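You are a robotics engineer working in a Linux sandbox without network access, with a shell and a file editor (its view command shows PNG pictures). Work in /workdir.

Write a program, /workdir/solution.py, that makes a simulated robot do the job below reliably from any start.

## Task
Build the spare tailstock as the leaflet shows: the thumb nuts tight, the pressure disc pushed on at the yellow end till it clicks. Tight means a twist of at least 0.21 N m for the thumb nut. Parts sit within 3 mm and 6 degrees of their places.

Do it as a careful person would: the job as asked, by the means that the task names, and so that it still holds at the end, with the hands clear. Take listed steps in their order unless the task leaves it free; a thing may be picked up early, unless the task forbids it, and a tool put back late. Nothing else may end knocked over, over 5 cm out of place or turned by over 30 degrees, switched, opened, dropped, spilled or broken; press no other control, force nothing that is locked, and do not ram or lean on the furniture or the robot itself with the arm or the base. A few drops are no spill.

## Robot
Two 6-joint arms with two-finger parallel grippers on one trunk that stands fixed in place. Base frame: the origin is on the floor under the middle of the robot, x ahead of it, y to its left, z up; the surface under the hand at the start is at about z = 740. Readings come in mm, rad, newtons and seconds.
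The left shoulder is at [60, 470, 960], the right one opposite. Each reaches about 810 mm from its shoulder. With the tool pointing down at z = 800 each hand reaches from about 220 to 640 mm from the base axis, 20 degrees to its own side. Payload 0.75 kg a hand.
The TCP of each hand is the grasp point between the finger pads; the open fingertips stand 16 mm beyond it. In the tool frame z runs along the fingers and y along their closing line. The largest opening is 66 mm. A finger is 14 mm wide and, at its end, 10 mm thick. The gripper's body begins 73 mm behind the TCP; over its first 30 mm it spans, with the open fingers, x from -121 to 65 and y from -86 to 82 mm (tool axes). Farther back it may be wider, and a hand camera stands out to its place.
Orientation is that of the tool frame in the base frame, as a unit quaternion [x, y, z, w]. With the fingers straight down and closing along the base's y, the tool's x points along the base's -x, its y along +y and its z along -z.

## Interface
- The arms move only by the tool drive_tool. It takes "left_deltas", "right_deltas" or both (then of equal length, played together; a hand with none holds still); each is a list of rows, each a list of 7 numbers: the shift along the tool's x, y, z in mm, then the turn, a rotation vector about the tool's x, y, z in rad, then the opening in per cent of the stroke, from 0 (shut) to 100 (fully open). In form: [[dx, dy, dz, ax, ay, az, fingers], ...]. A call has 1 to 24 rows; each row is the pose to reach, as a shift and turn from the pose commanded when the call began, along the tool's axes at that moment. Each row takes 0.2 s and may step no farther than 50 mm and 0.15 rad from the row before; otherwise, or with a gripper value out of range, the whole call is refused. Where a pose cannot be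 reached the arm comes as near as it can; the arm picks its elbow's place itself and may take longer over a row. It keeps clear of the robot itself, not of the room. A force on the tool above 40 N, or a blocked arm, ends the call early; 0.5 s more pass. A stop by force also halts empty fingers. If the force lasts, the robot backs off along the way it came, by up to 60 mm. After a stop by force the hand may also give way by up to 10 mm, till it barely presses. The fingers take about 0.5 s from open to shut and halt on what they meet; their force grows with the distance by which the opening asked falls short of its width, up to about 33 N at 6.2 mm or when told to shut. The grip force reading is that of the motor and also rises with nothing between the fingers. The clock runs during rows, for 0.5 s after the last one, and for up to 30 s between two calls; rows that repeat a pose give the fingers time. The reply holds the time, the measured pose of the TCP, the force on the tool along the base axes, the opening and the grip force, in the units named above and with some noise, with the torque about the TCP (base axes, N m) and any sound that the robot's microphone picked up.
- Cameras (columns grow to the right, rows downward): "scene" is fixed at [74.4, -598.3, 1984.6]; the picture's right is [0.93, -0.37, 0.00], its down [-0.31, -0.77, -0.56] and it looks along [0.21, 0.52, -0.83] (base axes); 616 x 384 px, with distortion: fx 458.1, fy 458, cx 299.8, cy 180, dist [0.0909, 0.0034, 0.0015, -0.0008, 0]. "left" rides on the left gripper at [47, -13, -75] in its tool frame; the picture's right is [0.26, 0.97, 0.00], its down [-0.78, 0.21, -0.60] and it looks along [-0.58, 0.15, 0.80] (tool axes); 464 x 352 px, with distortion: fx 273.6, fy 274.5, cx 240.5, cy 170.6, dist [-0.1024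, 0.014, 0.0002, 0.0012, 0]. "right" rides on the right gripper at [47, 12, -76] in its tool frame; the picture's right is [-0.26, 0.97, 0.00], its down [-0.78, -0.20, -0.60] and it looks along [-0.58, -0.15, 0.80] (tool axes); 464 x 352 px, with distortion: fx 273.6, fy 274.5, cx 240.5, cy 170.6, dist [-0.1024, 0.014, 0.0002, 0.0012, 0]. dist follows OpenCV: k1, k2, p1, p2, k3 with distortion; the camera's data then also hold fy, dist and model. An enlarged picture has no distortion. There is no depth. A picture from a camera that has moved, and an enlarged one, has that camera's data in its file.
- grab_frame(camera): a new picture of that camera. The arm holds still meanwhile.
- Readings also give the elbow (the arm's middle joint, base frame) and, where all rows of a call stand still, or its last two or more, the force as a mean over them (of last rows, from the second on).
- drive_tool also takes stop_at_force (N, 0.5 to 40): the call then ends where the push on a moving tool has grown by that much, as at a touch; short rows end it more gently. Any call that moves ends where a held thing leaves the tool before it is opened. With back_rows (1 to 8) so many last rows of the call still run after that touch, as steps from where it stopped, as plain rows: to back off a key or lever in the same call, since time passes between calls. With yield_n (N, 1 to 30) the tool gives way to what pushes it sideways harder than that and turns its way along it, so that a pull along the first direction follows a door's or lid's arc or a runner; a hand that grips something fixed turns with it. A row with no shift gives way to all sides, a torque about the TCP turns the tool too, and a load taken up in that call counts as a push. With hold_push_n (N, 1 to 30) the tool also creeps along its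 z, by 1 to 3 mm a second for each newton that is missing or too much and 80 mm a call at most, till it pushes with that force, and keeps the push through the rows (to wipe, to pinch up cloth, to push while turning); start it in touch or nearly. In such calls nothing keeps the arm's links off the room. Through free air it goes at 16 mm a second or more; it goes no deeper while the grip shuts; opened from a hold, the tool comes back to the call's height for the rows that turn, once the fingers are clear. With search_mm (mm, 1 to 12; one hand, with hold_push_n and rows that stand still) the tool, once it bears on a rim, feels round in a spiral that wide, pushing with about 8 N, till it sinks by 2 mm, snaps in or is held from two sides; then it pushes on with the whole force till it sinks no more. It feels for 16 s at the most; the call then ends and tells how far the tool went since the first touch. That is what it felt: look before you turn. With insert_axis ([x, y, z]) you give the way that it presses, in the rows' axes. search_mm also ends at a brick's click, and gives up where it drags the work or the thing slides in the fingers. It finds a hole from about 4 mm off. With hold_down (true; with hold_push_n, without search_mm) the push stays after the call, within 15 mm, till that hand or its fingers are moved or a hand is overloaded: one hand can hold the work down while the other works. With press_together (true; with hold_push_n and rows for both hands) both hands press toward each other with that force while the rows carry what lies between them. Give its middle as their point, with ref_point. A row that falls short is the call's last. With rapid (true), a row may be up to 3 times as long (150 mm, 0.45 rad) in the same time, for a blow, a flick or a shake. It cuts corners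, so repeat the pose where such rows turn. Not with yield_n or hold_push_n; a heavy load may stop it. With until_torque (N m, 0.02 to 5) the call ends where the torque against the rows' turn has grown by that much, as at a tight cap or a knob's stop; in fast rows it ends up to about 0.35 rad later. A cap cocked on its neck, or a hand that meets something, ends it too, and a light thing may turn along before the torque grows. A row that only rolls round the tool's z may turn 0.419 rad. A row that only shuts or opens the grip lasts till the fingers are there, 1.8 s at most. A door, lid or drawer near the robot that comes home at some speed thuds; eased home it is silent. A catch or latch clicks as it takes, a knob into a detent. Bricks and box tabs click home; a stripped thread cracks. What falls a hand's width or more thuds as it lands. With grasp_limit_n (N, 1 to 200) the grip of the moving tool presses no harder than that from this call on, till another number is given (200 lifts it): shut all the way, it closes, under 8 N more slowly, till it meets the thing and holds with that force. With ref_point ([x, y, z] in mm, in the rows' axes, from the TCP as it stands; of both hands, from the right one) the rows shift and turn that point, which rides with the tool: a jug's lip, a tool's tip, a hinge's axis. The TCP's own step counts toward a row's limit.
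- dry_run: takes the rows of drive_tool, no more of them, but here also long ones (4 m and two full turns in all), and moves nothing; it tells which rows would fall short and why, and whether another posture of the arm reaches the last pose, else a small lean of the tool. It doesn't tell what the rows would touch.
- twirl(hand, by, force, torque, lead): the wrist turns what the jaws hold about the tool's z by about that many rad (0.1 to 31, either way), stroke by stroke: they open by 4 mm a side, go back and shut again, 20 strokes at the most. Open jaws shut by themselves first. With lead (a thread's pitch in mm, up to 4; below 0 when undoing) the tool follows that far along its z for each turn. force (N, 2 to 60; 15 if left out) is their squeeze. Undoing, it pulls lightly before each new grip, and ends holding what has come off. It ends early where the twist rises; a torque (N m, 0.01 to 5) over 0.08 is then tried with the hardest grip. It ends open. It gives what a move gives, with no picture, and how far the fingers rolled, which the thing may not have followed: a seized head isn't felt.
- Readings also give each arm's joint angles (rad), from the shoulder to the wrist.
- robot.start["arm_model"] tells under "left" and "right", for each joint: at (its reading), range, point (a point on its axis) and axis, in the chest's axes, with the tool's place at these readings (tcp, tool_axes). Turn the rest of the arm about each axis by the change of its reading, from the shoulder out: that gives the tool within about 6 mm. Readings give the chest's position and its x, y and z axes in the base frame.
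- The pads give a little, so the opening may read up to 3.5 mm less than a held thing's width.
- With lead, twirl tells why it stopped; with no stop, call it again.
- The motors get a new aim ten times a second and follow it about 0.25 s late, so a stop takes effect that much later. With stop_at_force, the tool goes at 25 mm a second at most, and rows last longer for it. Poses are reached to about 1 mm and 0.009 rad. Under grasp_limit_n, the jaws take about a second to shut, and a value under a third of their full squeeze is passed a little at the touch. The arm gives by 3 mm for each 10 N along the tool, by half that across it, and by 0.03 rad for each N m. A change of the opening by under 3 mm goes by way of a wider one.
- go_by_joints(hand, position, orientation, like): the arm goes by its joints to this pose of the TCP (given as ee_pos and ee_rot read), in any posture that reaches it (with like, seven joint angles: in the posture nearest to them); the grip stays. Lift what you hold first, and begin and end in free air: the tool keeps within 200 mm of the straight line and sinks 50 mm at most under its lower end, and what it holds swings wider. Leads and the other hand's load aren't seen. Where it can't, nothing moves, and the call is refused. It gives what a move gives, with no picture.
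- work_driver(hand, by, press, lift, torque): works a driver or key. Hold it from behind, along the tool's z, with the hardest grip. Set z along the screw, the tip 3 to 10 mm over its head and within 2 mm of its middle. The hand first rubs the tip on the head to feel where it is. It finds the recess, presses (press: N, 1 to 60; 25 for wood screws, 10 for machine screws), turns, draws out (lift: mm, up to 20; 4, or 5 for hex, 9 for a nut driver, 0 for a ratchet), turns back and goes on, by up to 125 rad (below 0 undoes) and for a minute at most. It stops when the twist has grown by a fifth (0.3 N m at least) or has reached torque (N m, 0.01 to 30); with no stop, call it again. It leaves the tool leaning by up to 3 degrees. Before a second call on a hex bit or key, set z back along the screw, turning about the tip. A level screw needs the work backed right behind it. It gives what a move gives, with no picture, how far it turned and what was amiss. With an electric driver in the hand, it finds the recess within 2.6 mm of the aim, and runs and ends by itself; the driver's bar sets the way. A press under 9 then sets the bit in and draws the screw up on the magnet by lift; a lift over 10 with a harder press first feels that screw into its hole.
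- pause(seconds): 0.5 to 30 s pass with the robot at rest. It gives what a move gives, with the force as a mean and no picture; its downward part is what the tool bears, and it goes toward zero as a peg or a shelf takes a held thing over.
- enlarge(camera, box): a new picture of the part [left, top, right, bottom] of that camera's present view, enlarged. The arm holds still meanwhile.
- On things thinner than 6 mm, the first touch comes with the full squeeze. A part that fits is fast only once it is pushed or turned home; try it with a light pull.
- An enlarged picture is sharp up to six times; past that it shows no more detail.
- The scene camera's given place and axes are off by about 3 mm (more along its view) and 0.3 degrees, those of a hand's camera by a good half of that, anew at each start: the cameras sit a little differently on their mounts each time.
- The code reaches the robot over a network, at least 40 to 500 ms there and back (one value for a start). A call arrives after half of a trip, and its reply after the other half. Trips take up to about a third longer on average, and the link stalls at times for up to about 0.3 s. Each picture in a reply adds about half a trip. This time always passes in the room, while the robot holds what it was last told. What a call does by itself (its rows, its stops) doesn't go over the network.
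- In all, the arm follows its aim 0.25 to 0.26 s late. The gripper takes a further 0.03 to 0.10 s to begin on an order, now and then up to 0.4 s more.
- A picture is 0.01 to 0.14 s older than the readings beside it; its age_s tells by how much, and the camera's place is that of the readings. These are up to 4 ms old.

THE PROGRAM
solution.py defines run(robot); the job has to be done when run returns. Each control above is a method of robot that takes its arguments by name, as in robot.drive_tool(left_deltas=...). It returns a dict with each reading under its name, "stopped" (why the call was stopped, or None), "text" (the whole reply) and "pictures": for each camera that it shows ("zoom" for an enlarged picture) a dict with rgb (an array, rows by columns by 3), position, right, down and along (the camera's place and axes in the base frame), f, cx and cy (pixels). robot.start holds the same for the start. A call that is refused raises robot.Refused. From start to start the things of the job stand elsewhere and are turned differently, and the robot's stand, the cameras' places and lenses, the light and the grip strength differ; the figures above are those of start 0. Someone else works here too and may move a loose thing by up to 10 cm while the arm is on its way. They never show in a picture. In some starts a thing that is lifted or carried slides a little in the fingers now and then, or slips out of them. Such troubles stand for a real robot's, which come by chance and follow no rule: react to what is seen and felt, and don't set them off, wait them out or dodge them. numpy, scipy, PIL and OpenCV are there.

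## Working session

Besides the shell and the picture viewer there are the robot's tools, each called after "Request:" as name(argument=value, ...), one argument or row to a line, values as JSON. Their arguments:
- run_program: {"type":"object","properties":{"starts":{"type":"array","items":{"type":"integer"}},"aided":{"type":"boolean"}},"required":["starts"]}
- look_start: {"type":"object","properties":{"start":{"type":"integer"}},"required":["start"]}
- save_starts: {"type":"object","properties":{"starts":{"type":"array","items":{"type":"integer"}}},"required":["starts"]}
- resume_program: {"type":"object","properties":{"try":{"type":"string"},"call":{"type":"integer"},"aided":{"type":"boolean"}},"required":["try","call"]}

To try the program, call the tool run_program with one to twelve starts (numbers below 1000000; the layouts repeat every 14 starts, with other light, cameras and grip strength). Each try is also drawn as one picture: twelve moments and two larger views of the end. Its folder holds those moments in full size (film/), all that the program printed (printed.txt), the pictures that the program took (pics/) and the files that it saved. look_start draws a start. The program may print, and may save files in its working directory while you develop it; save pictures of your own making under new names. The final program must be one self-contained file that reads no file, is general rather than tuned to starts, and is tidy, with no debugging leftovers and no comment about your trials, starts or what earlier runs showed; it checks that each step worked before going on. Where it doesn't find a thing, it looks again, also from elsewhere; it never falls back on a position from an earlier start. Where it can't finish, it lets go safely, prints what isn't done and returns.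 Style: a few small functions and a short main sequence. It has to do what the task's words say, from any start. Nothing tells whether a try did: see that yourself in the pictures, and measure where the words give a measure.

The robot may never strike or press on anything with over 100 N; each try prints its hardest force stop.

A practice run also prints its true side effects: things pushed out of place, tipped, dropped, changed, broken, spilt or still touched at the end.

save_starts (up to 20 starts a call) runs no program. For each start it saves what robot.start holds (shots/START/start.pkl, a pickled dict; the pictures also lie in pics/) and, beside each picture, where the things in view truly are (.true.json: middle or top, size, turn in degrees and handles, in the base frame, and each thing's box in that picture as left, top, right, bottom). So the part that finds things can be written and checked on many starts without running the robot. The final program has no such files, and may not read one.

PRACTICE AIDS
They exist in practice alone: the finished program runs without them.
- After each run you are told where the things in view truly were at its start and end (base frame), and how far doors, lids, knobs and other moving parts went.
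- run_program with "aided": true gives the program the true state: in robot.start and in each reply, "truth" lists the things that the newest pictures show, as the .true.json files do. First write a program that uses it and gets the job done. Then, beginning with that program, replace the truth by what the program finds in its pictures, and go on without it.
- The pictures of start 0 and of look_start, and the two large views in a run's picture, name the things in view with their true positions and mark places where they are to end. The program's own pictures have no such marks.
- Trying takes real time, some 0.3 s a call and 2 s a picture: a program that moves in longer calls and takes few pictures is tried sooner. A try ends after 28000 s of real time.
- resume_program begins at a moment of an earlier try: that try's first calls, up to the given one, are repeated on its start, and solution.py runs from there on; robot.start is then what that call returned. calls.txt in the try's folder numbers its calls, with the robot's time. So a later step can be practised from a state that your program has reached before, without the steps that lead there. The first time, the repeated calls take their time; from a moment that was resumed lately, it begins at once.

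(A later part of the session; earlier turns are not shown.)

```bash
cd /workdir && cat src/d_arm.py
```

```text
# ------------------------------------------------------------------ the arms

UPPER, FORE, WRIST, KINK = np.hypot(300, 59.55), 300.0, 199.7, np.arctan2(59.55, 300)
LINKS = [(np.eye(4), Z), (np.eye(4), Y), (pose((59.55, 0, 300), -HALF / 2 * Y), Y),
         (pose(200 * X), X), (pose(100 * X), Y), (pose(104.7 * X), X)]
FLANGE = pose(95 * X, HALF / 2 * Y)
LIMITS = np.array([[-2.9, -1.7, 0.1, -2.9, 0.25, -2.9], [2.9, 1.17, 2.6, 2.9, 2.1, 2.9]])
FULL_REACH, CLEAR_HEIGHT = 601, TABLE + 125
EASY_BURDEN, FULL_BURDEN = 1130, 1205
DOWN = turned(Y, HALF)


class Trouble(Exception):
    """Something that keeps a step from being done."""


class Slipped(Exception):
    """The held part has left the fingers."""


def link_frames(shoulder, q):
    """The frames of the six links and of the tool."""
    frames = [pose(shoulder)]
    for (link, axis), angle in zip(LINKS, q):
        frames.append(frames[-1] @ link @ turned(axis, angle))
    return np.array([*frames[1:], frames[-1] @ FLANGE])


def solve(shoulder, T):
    """Joint angles for one or many tool poses, or as near as the arm reaches, and the reach that each asks for."""
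    wrist = T[..., :3, 3] - WRIST * T[..., :3, 2] - shoulder
    reach, waist = norm(wrist), np.arctan2(wrist[..., 1], wrist[..., 0])
    bend = np.arccos((reach.clip(50, FULL_REACH) ** 2 - UPPER ** 2 - FORE ** 2) / (2 * UPPER * FORE))
    lean = np.arccos(wrist[..., 2] / reach) - np.arctan2(FORE * np.sin(bend), UPPER + FORE * np.cos(bend))
    outward = np.stack([np.cos(waist), np.sin(waist), 0 * waist], -1)
    along = np.sin(lean + bend)[..., None] * outward + np.cos(lean + bend)[..., None] * Z
    across = np.cross(Z, outward)
    M = np.stack([along, across, np.cross(along, across)], -2) @ T[..., :3, :3]
    return np.stack([waist, lean - KINK, bend + KINK, np.arctan2(M[..., 1, 2], -M[..., 2, 2]),
                     np.arccos(M[..., 0, 2].clip(-1, 1)), np.arctan2(M[..., 0, 1], -M[..., 0, 0])], -1), reach


def levers(q):
    """How far the elbow, the wrist and the tool stand out from the shoulder."""
    _, lean, bend, roll, pitch, _ = np.moveaxis(q, -1, 0)
    hand_out = np.cos(pitch) * np.sin(lean + bend) + np.sin(pitch) * np.cos(roll) * np.cos(lean + bend)
    return np.cumsum([UPPER * np.sin(lean + KINK), FORE * np.sin(lean + bend), WRIST * hand_out], 0)


def burden(q, mass):
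    """The moment (kg mm) that the shoulder bears with this mass in the hand."""
    elbow, wrist, tool = levers(q)
    return 0.86 * elbow + 0.84 * wrist + (0.37 + mass) * tool


def pieces_of(six, shift, turn):
    return int(max(norm(six[:3]) / shift, norm(six[3:]) / turn)) + 1


def straight(start, end, step=35):
    """Poses along a straight way, without the first."""
    way = twist(inv(start) @ end)
    count = pieces_of(way, step, 0.1)
    return [start @ untwist(way * (k + 1) / count) for k in range(count)]


class Arm:
    """One arm: where its tool truly is, and moves that allow for the errors and the friction of its joints."""

    def __init__(self, bench, side):
        self.bench, self.robot, self.belief, self.side = bench, bench.robot, bench.belief, side
        self.sign = 1 if side == 'left' else -1
        self.shoulder, self.senses = np.array([60, 470 * self.sign, 960]), [-self.sign, 1, 1, -self.sign, 1, -self.sign]
        self.offsets, self.slack = self.belief.free.pop(), self.belief.free.pop()
        self.belief.renew(self.offsets, np.full(6, 0.035))
        self.q, self.opening, self.held, self.parked, self.clicked = np.zeros(6), 100, None, False, False
        self.learnt, self.doubt = np.zeros(15), np.diag(np.repeat([3, 0.004, 0.002], [3, 6, 6]) ** 2)
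        self.read(self.robot.start)
        self.lose_command()
        picture = self.robot.start['pictures'][side]
        self.camera = Camera(bench, side).put(inv(self.pose) @ frame_of(picture), loose(2, 0.005), self)

    def read(self, reply):
        q = np.delete(reply[f'{self.side}_joint angles'], 2) * self.senses
        self.belief.renew(self.slack, np.full(6, 0.002), 0.97 * np.exp(-norm(q - self.q) / 0.4))
        self.q, self.width, self.reply = q, reply[f'{self.side}_gripper_width'], reply

    @property
    def error(self):
        return self.belief.mean[self.offsets] + self.belief.mean[self.slack]

    @property
    def frames(self):
        return cached_frames(tuple(self.shoulder), tuple(self.q + self.error))

    @property
    def pose(self):
        return self.frames[-1]

    @property
    def centre(self):
        return self.pose[:3, 3]

    @property
    def kind(self):
        return hand(round(self.width * 2) / 2)

    @property
    def mass(self):
        return MASS[self.held.kind] if self.held else 0

    @property
    def torque(self):
        """The twist with which the wrist turns the hand about its own axis."""
        return -self.pose[:3, 2] @ self.reply[f'{self.side}_moment']

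    def solids(self):
        return [(self.kind, self.pose), (UPPER_ARM, self.frames[1]), (FOREARM, self.frames[2])]

    def motion(self, about):
        axes = np.array([frame[:3, :3] @ axis for frame, (_, axis) in zip(self.frames, LINKS)])
        out = np.zeros((6, len(self.belief.mean)))
        out[:, self.offsets] = out[:, self.slack] = np.c_[np.cross(axes, about - self.frames[:6, :3, 3]), axes].T
        return out

    def loosen(self, spread):
        self.belief.cov[self.slack, self.slack] += np.diag(np.square(spread))

    def joints(self, T):
        """The readings at which the tool is truly at this pose."""
        return solve(self.shoulder, np.array(T))[0] - self.error

    def aim(self, q, way=0):
        """The command that brings the joints to these readings when they move that way (1, -1, or 0 at rest)."""
        elbow, _, tool = levers(q)
        sag = np.array([0, 0.031 * burden(q, 1.8 * self.mass) - 1, 5 + 0.033 * self.mass * (tool - elbow), 0, 2, 0]) / 1000
        friction = np.array([2.5, 7.5 + 0.015 * burden(q, self.mass), 9, 3, 5, 3]) / 1000
        shift, lift, drag = np.split(self.learnt, [3, 9])
        return shifted(link_frames(self.shoulder, q - sag + lift + way * (friction + drag))[-1], shift)

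    def learn(self, miss, way, distance):
        """Put the miss of the joints down to a shift of the aim, to their sag and to their friction."""
        J = self.motion(self.centre)[:, self.offsets]
        miss, causes = J @ miss, np.c_[np.eye(6, 3), J, J * way]
        noise = np.diag(loose(0.7, 0.004) ** 2) + (J * np.where(way, 0.001, 0.01) ** 2) @ J.T
        jump = max(miss[:3] @ miss[:3] - 9, 0.05)
        self.doubt += np.diag(np.repeat([jump, 0.002 ** 2 * min(distance, 1), 0.0002 ** 2], [3, 6, 6]))
        gain = self.doubt @ causes.T @ np.linalg.inv(causes @ self.doubt @ causes.T + noise)
        self.learnt, self.doubt = self.learnt - gain @ miss, self.doubt - gain @ causes @ self.doubt

    def lose_command(self):
        self.command, self.adrift = self.aim(self.q), True

    def regain_command(self):
        """Rise a little, in free air, and so make the commanded pose a known one again."""
        q = self.joints(shifted(self.pose, 25 * Z)).clip(*LIMITS)
        T, like = self.aim(q), np.insert(q * self.senses, 2, 0).tolist()
        try:
            self.read(self.robot.go_by_joints(hand=self.side, position=T[:3, 3].tolist(), like=like,
                                              orientation=Rotation.from_matrix(T[:3, :3]).as_quat().tolist()))
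            self.command, self.adrift = T, False
        except self.robot.Refused:
            pass

    def send(self, commands, **options):
        """Go through commanded poses, in rows as short as they need to be."""
        rows = []
        for T in commands:
            last = rows[-1] if rows else self.command
            way = twist(inv(last) @ T)
            count = pieces_of(way, 48, 0.14)
            rows += [last @ untwist(way * (k + 1) / count) for k in range(count)]
        return self.play(rows, **options)

    def play(self, rows, **options):
        """Play rows, given as commanded poses; tells whether they ran to their end."""
        for first in range(0, len(rows), 24):
            deltas = [[*twist(inv(self.command) @ T).tolist(), self.opening] for T in rows[first:first + 24]]
            try:
                self.read(self.robot.drive_tool(**{f'{self.side}_deltas': deltas}, **options))
            except self.robot.Refused:
                return False
            self.command, self.parked = rows[first:first + 24][-1], False
            self.clicked |= 'snap' in self.reply['text'] or 'click' in self.reply['text']
            self.adrift |= 'out of reach' in self.reply['text'] or self.q[4] < 0
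            short = 'out of reach' in self.reply['text'] and norm((self.command - self.aim(self.q))[:3, 3]) > 15
            if self.reply['stopped']:
                self.command, self.adrift = link_frames(self.shoulder, self.q)[-1], True
            elif short:
                self.lose_command()
            if self.held and (self.width < 8 or 'left the tool' in self.reply['text']):
                raise Slipped
            if self.reply['stopped'] or short:
                return False
        return True

    def paced(self, path):
        """The path within the joints' ranges, in shorter steps where the shoulder lifts near its strength."""
        out = [self.q]
        for q in np.clip(path, *LIMITS):
            stride = 0.008 + 0.0004 * max(FULL_BURDEN - burden(q, self.mass), 0)
            out += list(np.linspace(out[-1], q, int(max(out[-1][1] - q[1], 0) / stride) + 2)[1:])
        return out[1:]

    def follow(self, path, learn=True, **options):
        """Go through these joint readings, leading each joint by its friction, and come to rest without strain."""
        path = self.paced(path)
        steps = np.diff([self.q, *path], axis=0)
        ways = np.sign(steps) * (abs(steps) > 0.001 / len(path))
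        commands = [self.aim(q, way) for q, way in zip(path, ways)]
        done = self.send([*commands, commands[-1], self.aim(path[-1])], **options)
        miss, distance = self.q - path[-1], abs(steps).sum(0).max()
        if done and learn and abs(miss).max() < 0.1:
            self.learn(miss, ways[-1], distance)
        return done

    def line(self, *poses, step=20, **options):
        legs = [straight(a, b, step) for a, b in zip([self.pose, *poses], poses)]
        return self.follow(self.joints(sum(legs, [])), **options)

    def settle(self, T, way, within):
        """Come to a pose in free air along a way; if it is missed sideways, draw back and come again."""
        for attempt in range(4):
            if not self.line(*[shifted(T, -8 * way)] * bool(attempt), T, step=5):
                return False
            if norm(np.cross(self.centre - T[:3, 3], way)) < within * (1 + attempt / 4):
                break
        return True

    def raised(self, T):
        """This pose, lifted till the hand clears all that stands on the bench.

        A part would tumble and roll far after a high fall, so it goes only as high as the things near it need.
        """
        points, level = apply(T, self.kind.vertices), CLEAR_HEIGHT
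        if self.held:
            points = np.vstack([points, apply(T @ inv(self.pose) @ self.held.pose, self.held.kind.samples)])
            cloud = self.bench.cloud(but=self.held)[::7]
            ground = (cloud[:, 2:] - np.maximum(cdist(cloud[:, :2], points[:, :2]) - 45, 0)).max(0)
            level = np.minimum(ground.clip(TABLE + 20) + 22 + 40 * self.mass, CLEAR_HEIGHT)
        return shifted(T, Z * max(0, (level - points[:, 2]).max()))

    def travel(self, T):
        """Go to a pose with the other arm out of the way; after a stop, try once more, higher up."""
        for other in self.bench.arms:
            if other is not self and not other.parked and not self.bench.parking:
                other.park()
        return self.cross(T, 0) or self.cross(T, 40)

    def cross(self, T, extra):
        """Go up, over and down to a pose; where the hand has to turn, it does so away from the leaflet."""
        if self.adrift and (self.raised(self.pose)[2, 3] < self.centre[2] + 5 or self.line(self.raised(self.pose))):
            self.regain_command()
        ends = [shifted(self.raised(end), extra * Z) for end in (self.pose, T)]
        turning = norm(twist(inv(self.pose) @ T)[3:]) > 0.4 or norm(self.centre - T[:3, 3]) > 200
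        inner = [shifted(end, X * min(0, 500 - end[0, 3]) * turning) for end in ends]
        first, last = self.joints(inner)
        count = int(max(abs(last - first) / [0.075, 0.09, 0.12, 0.12, 0.12, 0.11])) + 1
        over = [link_frames(self.shoulder, q + self.error)[-1] for q in np.linspace(first, last, count + 1)]
        legs = [(self.pose, ends[0]), (ends[0], inner[0]), (inner[1], ends[1]), (ends[1], T)]
        up, back, out, down = [straight(a, b) if norm((a - b)[:3, 3]) > 1 else [] for a, b in legs]
        return self.follow(self.joints([*up, *map(self.raised, back + over[1:] + out), *down]))

    def park(self):
        """Go aside to where the arm hides least of the bench from the fixed camera."""
        def hiding(T):
            points = link_frames(self.shoulder, solve(self.shoulder, T)[0])[[1, 2, 4, 6], :3, 3]
            points = np.linspace(points[:-1], points[1:], 5).reshape(-1, 3)
            eye = self.bench.camera.pose[:3, 3]
            spots = eye + (points - eye) * (eye[2] - TABLE) / np.maximum(eye[2] - points[:, 2:], 50)
            return np.maximum(0, 110 - (abs(spots[:, :2] - [450, 40]) - [230, 560]).max(1)).sum()

        poses = [pose(self.shoulder, Z * self.sign * waist) @ pose((out, 0, -40)) @ DOWN
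                 for waist, out in product((0.8, 1.1, 1.4, 1.7), (300, 380, 460))]
        self.bench.parking = True
        self.travel(min(poses, key=hiding))
        self.bench.parking, self.parked = False, True

    def sweep(self, T, way, radius):
        """Bear lightly toward a pose that something blocks, and circle about it, so that the load finds its way."""
        across = unit(np.cross(way, X))
        angles = np.linspace(0, 1.25 * FULL, 21)[:, None]
        circle = np.minimum(1, 0.35 + angles / 2) * (np.cos(angles) * across + np.sin(angles) * np.cross(way, across))
        self.follow(self.joints([shifted(T, radius * shift) for shift in circle]), learn=False)

    def roll(self, angle, step, **options):
        """Turn the hand about its own axis; tells whether it ran to its end."""
        count = int(abs(angle) / step) + 1
        return self.play([self.command @ turned(Z, angle * (k + 1) / count) for k in range(count)], **options)

    def grip(self, width):
        self.opening = float(np.clip(100 * width / STROKE, 0, 100))
        self.send([self.command] * 3)


cached_frames = lru_cache(8)(link_frames)
```

```bash
cd /workdir && cat src/g_plan.py src/f_find.py
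```

```text
# ------------------------------------------------------------------ choosing grips

NEVER, BY_LUCK, RELAY, BRINK = 1e3, 35, 2.0, 75


@lru_cache
def grips(kind):
    """The ways to hold a kind: the tool's poses in its frame, with widths and costs."""
    found = []
    for (point, depth, closing, width, cost), pitch in product(kind.holds, np.arange(0, FULL, HALF / 36)):
        T = pose(point) @ turned(np.cross(closing, Y), HALF / 2) @ turned(Y, pitch) @ pose(-depth * Z)
        if hand(width + 3, True).clearance(apply(inv(T), kind.cloud)).min() > 0.5:
            found.append(SimpleNamespace(pose=T, pad=depth * Z, width=width, cost=cost))
    return found


def askew(arm, tools, grip):
    """Tool poses, rolled a little about the pads where they are out of reach, and by how much.

    A part that is gripped so turns with the pads as they close.
    """
    outward = np.sum(unit(tools[:, :3, 3] - arm.shoulder) * tools[:, :3, 1], 1)
    excess = np.maximum(solve(arm.shoulder, tools)[1] - FULL_REACH + 12, 0)
    rolls = np.clip(-excess * outward / (WRIST * outward ** 2 + 5), -0.22, 0.22)
    turns = np.tile(np.eye(4), (len(rolls), 1, 1))
    turns[:, :3, :3] = Rotation.from_rotvec(rolls[:, None] * X).as_matrix()
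    return tools @ (pose(grip.pad) @ turns @ pose(-grip.pad)), abs(rolls)


def strain(arm, tools, width=STROKE, mass=0):
    """How awkward each of these tool poses is for the arm, going by its joints, the bench and the leaflet."""
    costs, fair = np.full(tools.shape[:-2], NEVER), tools[..., 2, 2] < -0.35
    tools = tools[fair]
    q, reach = solve(arm.shoulder, tools)
    beyond = np.c_[LIMITS[0] - q + arm.error, q - arm.error - LIMITS[1], abs(q[:, 3]) - 1.9].max(1)
    x, height = (tools[:, row, :3] @ hand(width, True).corners.T + tools[:, row, 3:] for row in (0, 2))
    height -= TABLE
    behind = (x - 0.35 * height).max(1) - np.maximum(590, tools[:, 0, 3] + 20)
    cost = 3 * (1 + tools[:, 2, 2]) + (np.maximum(reach - 550, 0) / 45) ** 2 + np.maximum(behind, 0) / 20
    cost += 2 * np.maximum(beyond + 0.2, 0) + 0.1 * np.maximum(20 - height[:, hand(width, True).corners[:, 2] < -30].min(1), 0)
    cost += (np.maximum(burden(q, mass) - EASY_BURDEN + 30, 0) / 45) ** 2
    costs[fair] = np.where((reach > FULL_REACH - 2) | (beyond > 0) | (height.min(1) < 1.5), NEVER, cost)
    return costs


def gap(cloud, tool, width):
    """The least distance from the hand at this pose to other things, less a margin round the palm."""
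    near = apply(inv(tool), cloud)
    spans = np.where(near[:, 2:] < -48, [145, 105, 220], [45, 45 + width / 2, 48])
    near = np.vstack([near[(abs(near) < spans).all(1)], 99 * Z])
    return (hand(width, True).clearance(near) - 8 * ramp(near[:, 2], -25, -65)).min()


def backed(tool, distance):
    """A tool pose, drawn back between upward and along the fingers, so that they pass a part between them."""
    return tool @ pose(distance * unit(unit(tool[2, :3] * [1, 0, 1]) - Z))


def relay_poses(cloud, kind, front):
    """Poses in which a part can be set down for a while, at roomy places that suit both arms."""
    free = np.ones((800, 1400), np.uint8)
    free[tuple((cloud[:, :2] + [0, 700]).clip(0, [799, 1399]).astype(int).T)] = 0
    room = cv2.distanceTransform(cv2.erode(free, np.ones((9, 9))), cv2.DIST_L2, 3)
    room[:front + 15] = 0
    spots = box(np.arange(260, 561, 10), np.arange(-330, 331, 10), [0])
    for lie, span in kind.rests:
        for heading in np.arange(0, span + 0.01, HALF / 6):
            footprint = apply(turned(Z, heading) @ lie, kind.cloud[::len(kind.cloud) // 80]) + 700 * Y
            least = room[tuple(np.int32(spots[:, None] + footprint)[..., :2].T)].min(0)
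            merit = np.minimum(least, 36) - (abs(spots[:, 1]) + spots[:, 0]) / 8 - NEVER * (least < 8)
            merit += np.minimum(spots[:, 0] - front, BRINK) / 3
            for _ in range(5 if span else 8):
                if merit.max() > -NEVER / 2:
                    yield pose(spots[merit.argmax()], Z * heading) @ lie
                    merit[norm(spots - spots[merit.argmax()]) < 80] = -NEVER


def cheapest_route(costs, crowding):
    """The cheapest legs from station 0 to station 1; costs go by station, holder and symmetry.

    The crowding, which is slow to work out, is added only to the entries that are about to be used.
    At a high price a route may end early, since a part that is set down may topple into a better lie.
    """
    checked = costs >= NEVER

    def choose(ends):
        while True:
            holder = costs[ends].min(2).sum(0).argmin()
            entries = [(end, holder, costs[end, holder].argmin()) for end in ends]
            if all(checked[entry] for entry in entries):
                return holder
            for entry in entries:
                costs[entry] += 0 if checked[entry] else crowding(*entry)
                checked[entry] = True

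    while True:
        best, before = costs.min(2), checked.sum()
        lengths = np.array([(row + best).min(1) + RELAY for row in best])
        lengths[1, 2:] = lengths[1, 2:].clip(0, BY_LUCK)
        total, ahead = dijkstra(lengths, indices=1, return_predecessors=True)
        legs, here = [], 0
        while here != 1:
            legs.append((here, ahead[here], choose([here, ahead[here]])))
            here = ahead[here]
        if total[0] > NEVER or checked.sum() == before:
            return total[0], legs


def plan(bench, thing, seat, relays, odd_grips):
    """The first leg of the easiest way to bring a part to its seat, directly or by setting it down in between."""
    kind, cloud = thing.kind, bench.cloud(but=thing)
    spare = relay_poses(cloud, kind, bench.front) if relays else []
    stations = np.array([thing.pose, bench.plate.pose @ seat.pose, *spare])
    poses, tree = stations[:, None] @ kind.symmetries, KDTree(cloud)
    holders = [(arm, grip) for arm, grip in product(bench.arms, grips(kind)) if odd_grips or grip.cost < 3]
    entry = pose(seat.way * (seat.entries[0] + 5)) @ poses[1]

    def effort(arm, grip, tools):
        return strain(arm, tools, grip.width + 10, MASS[kind]) + grip.cost / 2

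    costs = np.stack([effort(arm, grip, poses @ grip.pose) for arm, grip in holders], 1)
    costs[2:] += np.maximum(bench.front + BRINK - stations[2:, 0, 3], 0)[:, None, None] / 30
    picks = [askew(arm, poses[0] @ grip.pose, grip) for arm, grip in holders]
    for h, ((arm, grip), (tools, rolls)) in enumerate(zip(holders, picks)):
        costs[0, h] = effort(arm, grip, tools) + 13 * rolls
        costs[0, h] += 0.6 if arm.parked else 0.15 * norm((tools - arm.pose)[:, :3, :3], (1, 2))
        costs[0, h] += sum(3 * (norm((tools - T)[:, :3] / [1, 1, 1, 50], (1, 2)) < 0.8) for T in bench.mishaps)
        costs[1, h] = np.maximum(costs[1, h], effort(arm, grip, entry @ grip.pose))
        costs[1, h] += (np.maximum(solve(arm.shoulder, entry @ grip.pose)[1] - 570, 0) / 15) ** 2
        if kind is NUT:
            costs[1, h] += 120 * (1 + (entry @ grip.pose)[:, 2, 2]) + 0.1 * abs(arm.joints(entry @ grip.pose)[:, 5] + 2)

    def crowding(station, holder, symmetry):
        grip = holders[holder][1]
        tool = poses[station, symmetry] @ grip.pose if station else picks[holder][0][symmetry]
        width = min(grip.width + (6 if station else 10), STROKE)
        near = cloud[tree.query_ball_point(apply(tool, -95 * Z), 150)]
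        room = min(gap(near, backed(tool, out), width) for out in (0, 20, 40, 60))
        return NEVER if room < -2 else (max(8 - room, 0) / 6) ** 3

    total, legs = cheapest_route(costs, crowding)
    _, stop, holder = legs[0]
    start, end = costs[0, holder].argmin(), costs[stop, holder].argmin()
    return SimpleNamespace(cost=total, thing=thing, arm=holders[holder][0], grip=holders[holder][1], legs=len(legs),
                           pick=inv(thing.pose) @ picks[holder][0][start], start=kind.symmetries[start],
                           end=kind.symmetries[end] @ inv(kind.symmetries[start]),
                           origin=thing.pose, relay=stations[stop] if stop != 1 else None)


def over_plate(bench, thing):
    return (abs(apply(inv(bench.plate.pose) @ thing.pose, thing.kind.samples)[:, :2]) < [74, 94]).all(1).any()


def best_move(bench, seat):
    """The easiest next move toward filling a seat, with a part that lies in the way if there is one.

    Detours and odd grips are thought of only where they may pay.
    """
    things = [thing for thing in bench.lying(seat.kind) if over_plate(bench, thing)] or bench.lying(seat.kind)
    for relays, odd_grips, good in ((False, False, 2 * RELAY + 1.7), (True, False, 14), (True, True, np.inf)):
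        move = min((plan(bench, thing, seat, relays, odd_grips) for thing in things), key=lambda move: move.cost)
        if move.cost < good:
            return move


def pointing(arm, target, heading, lean):
    """A tool pose at the target that points down, but leans away from the arm's shoulder."""
    x, y, _ = target - arm.shoulder
    return pose(target, Z * np.arctan2(y, x)) @ turned(Y, -lean) @ turned(Z, heading) @ DOWN


def best_push(bench, thing):
    """The easiest of many pushes with shut fingers that move a part toward free room: (cost, arm, start, end)."""
    own, cloud, pushes = apply(thing.pose, thing.kind.cloud), bench.cloud(but=thing), []
    tree, near = KDTree(cloud), cloud[norm(cloud - thing.centre) < 300]
    for point, arm in product(RANDOM.choice(own, 400), bench.arms):
        bearing, heading, lean = RANDOM.uniform(0, [FULL, FULL, 0.6])
        way = turned(Z, bearing)[:3, 0]
        start, end = (pointing(arm, point + reach * way, heading, lean) @ pose(-9 * Z) for reach in (-18, 32))
        cost = strain(arm, np.array([start, end]), 0).max() + abs(np.cross(point - thing.centre, way)[2]) / 10
        if cost < NEVER and min(gap(own, start, 0), *(gap(near, T, 0) for T in (backed(start, 30), start, end))) > 3:
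            room = np.mean([tree.query(own[::9] + reach * way)[0].clip(0, 20) for reach in (12, 25)])
            brink = max(bench.front + BRINK + 50 - thing.centre[0], 0) * max(-way[0], 0)
            pushes.append((cost - 2 * room + brink, arm, start, end))
    return min(pushes, key=lambda push: push[0], default=None)


def heave(bench, arm):
    """A path of the joints that spares the shoulder: the elbow lifts the load and the wrist swings it inward."""
    cloud, kind, local = bench.cloud(but=arm.held), arm.held.kind, inv(arm.pose) @ arm.held.pose
    waist, lean, bend, roll, _, spin = arm.q
    ends = RANDOM.uniform([waist - 0.3, lean, KINK + 0.18, -0.8, 1, roll + spin - 0.9],
                          [waist + 0.3, lean, max(bend - 0.2, KINK + 0.2), 0.8, 2.1, roll + spin + 0.9], (3000, 6))
    costs = np.maximum(burden(ends, arm.mass), EASY_BURDEN) / 15 + norm(ends - arm.q)
    shares = np.linspace(0, 1, 21)[1:, None] ** [2, 1, 0.8, 2, 2, 2]

    def roomy(q):
        tool = link_frames(arm.shoulder, q + arm.error)[-1]
        near = apply(inv(tool @ local), cloud[norm(cloud - tool[:3, 3]) < kind.radius + 50])
        return (min(kind.bottom(tool @ local) - TABLE, kind.clearance(np.vstack([near, 999 * Z])).min()) > 10
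                and gap(cloud, tool, round(arm.width)) > 6)

    paths = [arm.q + (end - arm.q) * shares for end in ends.clip(*LIMITS)[costs.argsort()[:900]]]
    return next((path for path in paths if all(map(roomy, path[:3:-2]))), paths[0][:6])


# ------------------------------------------------------------------ finding things

NEAR, FAR = (180, -590), (730, 680)
LEAFLET = Solid(painted(UNSURE, box((215, 520), (-340, 340), (0, 1))))
PLATE_FACE = Solid(painted(STEEL, box((-74, 74), (-82, 94), (PLATE_TOP - 1, PLATE_TOP))))


def from_above(pictures, camera, low, high):
    """The pictures of one camera, joined into a view straight down with one pixel to a millimetre of bench."""
    frame = frame_of(pictures[0])
    x, y, z = frame[:3, 3]
    joined = dict(position=[x, y, z], right=-Y, down=-X, along=-Z, f=z - TABLE, cx=high[1] - y, cy=high[0] - x)
    aim, size = inv(frame) @ frame_of(joined), (int(high[1] - low[1]), int(high[0] - low[0]))
    total, weight = np.zeros((size[1], size[0], 3), np.float32) + 0.001 * camera.colour, 0.001
    for picture in pictures:
        warp = lens_of(joined) @ aim[:3, :3].T @ np.linalg.inv(lens_of(picture))
        inner = np.pad(np.ones(np.subtract(picture['rgb'].shape[:2], 4), np.uint8), 2)
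        share = cv2.warpPerspective(cv2.distanceTransform(inner, cv2.DIST_L1, 3), warp, size)[..., None] ** 2
        rgb = np.float32(picture['rgb'] / exposure(picture['rgb'], camera.colour))
        total, weight = total + share * cv2.warpPerspective(rgb, warp, size, flags=cv2.INTER_CUBIC), weight + share
    top = View(dict(joined, rgb=total / weight), camera, aim)
    top.shown = weight[..., 0] > 0.01
    top.front = front_edge(top, int(high[0]) - np.arange(size[1]))
    return top


def front_edge(top, xs):
    """The x at which the bench ends toward the robot, or drops out of sight; xs are those of the view's rows."""
    floor = (top.shown & (top.light > -0.2)).sum(1) < 0.15 * top.shown.sum(1)
    return xs[floor & (xs <= 300)].max(initial=NEAR[0])


def draw_piece(canvas, pixels, value=1):
    if abs(pixels).max() < 8000:
        cv2.fillConvexPoly(canvas, cv2.convexHull(np.int32(pixels * 8)), value, shift=3)


def covered(view, solids, paints=range(8)):
    """The pixels that show these placed solids, or some of their paints, with a margin."""
    canvas = np.zeros(view.light.shape, np.float32)
    pieces = [(apply(placed, points), paint) for solid, placed in solids for points, paint in solid.pieces]
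    for points, paint in sorted(pieces, key=lambda piece: piece[0][:, 2].max()):
        draw_piece(canvas, view.pixels(points), int(paint in paints))
    return cv2.dilate(canvas, np.ones((5, 5)))


def evidence_for(bench, view, kind):
    """How much each pixel looks like the kind, leaving out the floor and the things already known.

    Far behind the plate it counts less, as the leaflet's drawings look like parts. On the plate, steel shows by its edges.
    """
    steel = np.max([ramp(view.cool, 0.08, 0.16), ramp(view.light, 0.15, 0.3), 0.5 * ramp(view.light, -0.1, -0.4)], 0)
    evidence = np.max([steel if paint == STEEL else view.tints[..., paint] for paint in kind.colours], 0)
    plates = [(PLATE, plate.pose) for plate in bench.known(PLATE)]
    evidence *= 1 - 0.65 * covered(view, [(LEAFLET, pose(T[:3, 3])) for _, T in plates])
    if STEEL not in kind.colours:
        return evidence * (1 - covered(view, bench.solids(), [*kind.colours, DARK, UNSURE]))
    parts = covered(view, [(solid, placed) for solid, placed in bench.solids() if solid not in FIXTURES])
    evidence *= (1 - covered(view, plates)) * (1 - parts)
    if kind in bench.upset:
        bare = covered(view, [(PLATE_FACE, bench.plate.pose)]) * view.shown > parts + covered(view, plates, [SHINY])
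        busy = ramp(norm(view.field(0)[0][..., 8:]), 0.2, 0.3) * cv2.erode(np.float32(bare), np.ones((5, 5)))
        evidence += cv2.morphologyEx(busy, cv2.MORPH_CLOSE, np.ones((13, 13)))
    edge = view.pixels(np.array([min(bench.front, view.front) - 25 * (view.camera is not bench.camera), 0, TABLE]))
    evidence[max(int(edge[1]), 0):] = 0
    return evidence


def blobs(kind, evidence, count):
    """The middles of the likeliest blobs of the kind's size."""
    smooth = cv2.blur(cv2.blur(evidence, (kind.girth,) * 2), (int(kind.radius),) * 2)
    smooth -= cv2.blur(evidence, (int(4 * kind.radius),) * 2)
    for _ in range(count):
        _, strength, _, seed = cv2.minMaxLoc(smooth)
        if strength > 0.06:
            yield seed
        cv2.circle(smooth, seed, int(1.2 * kind.radius), 0, -1)


def matcher(view, kind, evidence):
    """A function that tells how well the kind's silhouette suits the evidence, and the pose nearby where it does best."""
    shrink = 1 + kind.girth // 14 + (kind.radius > 50)
    small = cv2.resize(evidence, None, None, 1 / shrink, 1 / shrink, cv2.INTER_AREA)
    back, reach = inv(view.frame), int((0.4 * kind.radius + 6) / shrink)

    def match(placed):
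        pixels = (project(view.lens, apply(back @ placed, kind.vertices)).clip(-300, 1500) + 0.5) / shrink - 0.5
        corner = np.int32(pixels.min(0)) - 2
        size = np.int32(pixels.max(0)) + 4 - corner
        mask = np.zeros(size[::-1], np.float32)
        for piece in np.split(pixels - corner, kind.splits):
            draw_piece(mask, piece)
        around = cv2.warpAffine(small, np.c_[np.eye(2), reach - corner], (size + 2 * reach).tolist())
        _, score, _, at = cv2.minMaxLoc(cv2.matchTemplate(around, mask, cv2.TM_CCOEFF))
        scale = shrink * apply(back @ placed, kind.centre)[2] / view.lens[0, 0]
        return score / mask.var() / mask.size, shifted(placed, scale * np.array([reach - at[1], reach - at[0], 0]))

    return match


def settled(fixtures, kind, placed):
    """The same pose, at the height of the bench or of the fixture that it is over."""
    middle, lift = apply(placed, kind.centre), 0
    for fixture, back in fixtures:
        if kind not in FIXTURES and (abs(apply(back, middle)[:2]) < fixture.vertices.max(0)[:2]).all():
            lift = PLATE_TOP if fixture is PLATE else 18 if kind is SPINDLE else 9
    return shifted(placed, Z * (TABLE + lift - kind.bottom(placed)))


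def level_guesses(fixtures, view, kind, seed, match):
    """The poses on a level surface that suit a blob best, with their scores."""
    found = []
    for lie, span in kind.lies:
        spot = on_level(view.frame, view.lens, [seed], apply(lie, kind.centre)[2])[0] * [1, 1, 0]
        headings = np.arange(0, max(span - 1e-3, 1e-3), HALF / (6 + 2 * int(kind.radius / 12)))
        tries = [match(settled(fixtures, kind, pose(spot, Z * heading) @ lie)) for heading in headings]
        found += [(score, settled(fixtures, kind, placed)) for i, (score, placed) in enumerate(tries)
                  if score >= max(tries[i - 1][0], tries[(i + 1) % len(tries)][0])]
    least = max(0.2, max(score for score, _ in found) * (0.5 if kind is NUT else 0.75))
    return [(score, placed, False) for score, placed in found if score > least]


def cells(points):
    return tuple(np.moveaxis(np.int32((points[..., :2] + [0, 700]) / 2).clip(0, [399, 699]), -1, 0))


def terrain(cloud):
    """The height of the bench and of all that stands on it, without thin pins."""
    ground = np.full((400, 700), TABLE)
    np.maximum.at(ground, cells(cloud), cloud[:, 2])
    return cv2.erode(cv2.dilate(ground, np.ones((5, 5))), np.ones((9, 9)))


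def odd_guesses(ground, view, kind, seed, match):
    """The poses at any tilt, resting on whatever is there, that suit a blob best, with their scores."""
    eye = view.frame[:3, 3]
    heights = np.linspace(TABLE, min(TABLE + 110, (TABLE + eye[2]) / 2), 45)[:, None]

    def tried(placed, turn):
        middle = apply(placed, kind.centre)
        placed = pose(turn=turn) @ shifted(placed, -middle)
        middles = eye + (middle - eye) * (heights - eye[2]) / (middle[2] - eye[2])
        points = middles[:, None] + apply(placed, kind.samples)
        free = np.r_[False, (points[:, :, 2] > ground[cells(points)] - 2).all(1)[:-1], True]
        return match(shifted(placed, middles[RANDOM.choice(np.flatnonzero(free[1:] > free[:-1]))]))

    start = pose(on_level(view.frame, view.lens, [seed], TABLE)[0] - kind.centre)
    tries = [tried(start, turn) for turn in Rotation.from_quat(RANDOM.normal(size=(400, 4))).as_rotvec()]
    for best in sorted(tries, key=lambda entry: -entry[0])[:14]:
        for stir in np.geomspace(0.3, 0.08, 24):
            best = max(best, tried(best[1], stir * RANDOM.normal(size=3)), key=lambda entry: entry[0])
        if best[0] > 0.25:
            yield *best, True


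def guesses(bench, fixtures, view, kind):
    """Poses at which a missing thing may be, as (score, pose, whether it lies oddly); a fallen one may lie anyhow."""
    evidence = evidence_for(bench, view, kind)
    match, seeds = matcher(view, kind, evidence), list(blobs(kind, evidence, 2 * len(bench.missing(kind)) + 2))
    for (fixture, back), turn in product(fixtures, (0, HALF)):
        if fixture is STAND and kind in ON_STAND:
            yield 0.45, inv(back) @ turned(Z, turn) @ pose(ON_STAND[kind], ON_SIDE), False
    for seed in seeds:
        yield from level_guesses(fixtures, view, kind, seed, match)
    if kind in bench.upset:
        ground, seat = terrain(bench.cloud()), next(seat for seat in SEATS if not seat.thing)
        for seed in seeds[:3]:
            yield from odd_guesses(ground, view, kind, seed, match)
        for out in (0, *seat.entries) if seat.kind is kind else ():
            placed = bench.plate.pose @ shifted(seat.pose, out * seat.way)
            yield match(placed)[0] + 0.3, placed, True


def confirmed(bench, view, thing):
    """Measure a find in a hand's view; one that may have fallen has to stand up to an enlarged picture too."""
    thing.loosen(loose(5, 0.1) if thing.odd else flat(20, 0.2, 0))
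    bench.fit(view, thing, enough=0, search=False)
    return thing.kind not in bench.upset or bench.measure(view.camera.look(thing), thing, flat(0.5, 0.02))


def find(bench, top, kind, view=None, hints=()):
    """Look for the missing things of a kind in a view from above; a finer view of the same moment may judge."""
    missing = bench.missing(kind)
    view, others, ranked, found, refuted = view or top, bench.solids(), [], [], 0
    fixtures = [(thing.kind, inv(thing.pose)) for thing in bench.known(*FIXTURES)]
    for score, placed, odd in [*hints, *guesses(bench, fixtures, top, kind)] if missing else []:
        trial = fit(view, missing[0].put(placed, loose(4, 0.15) if odd else flat(5, 0.15, 0.5)), others, enough=2)
        missing[0].local, middle = None, apply(trial.pose, kind.centre)
        doubt = bench.letdowns(middle) / 6 + ramp(min(bench.front, top.front) - middle[0], 10, 25) + odd / 10
        ranked.append((trial.share + score / 2 - doubt, trial.pose, middle, odd))
    for merit, placed, middle, odd in sorted(ranked, key=lambda entry: -entry[0]):
        taken = any(norm(thing.centre - middle) < 15 if thing.parent
                    else norm(top.pixels(thing.centre) - top.pixels(middle)) < 25 for thing in bench.known(kind))
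        if missing and merit > (0.68 if kind in FIXTURES else 0.8) and not taken and refuted < 6:
            thing, resting = missing[0], settled(fixtures, kind, placed)
            thing.put(placed if odd or placed[2, 3] > resting[2, 3] + 6 else resting, flat(7, 0.03, 0.3)).odd = odd
            if view is top or confirmed(bench, view, thing):
                found.append(missing.pop(0))
            else:
                thing.local, refuted = None, refuted + 1
    return found


def survey(bench):
    """With the arms aside, look for all missing things with the fixed camera."""
    for arm in bench.arms:
        arm.park()
    tiles = [box((x - 145, x + 145), (y - 170, y + 170), [TABLE]) for x in (325, 585) for y in (-420, -110, 200, 510)]
    top = from_above([bench.camera.picture(tile) for tile in tiles], bench.camera, NEAR, FAR)
    bench.front = top.front
    for kind in KINDS:
        find(bench, top, kind)
```

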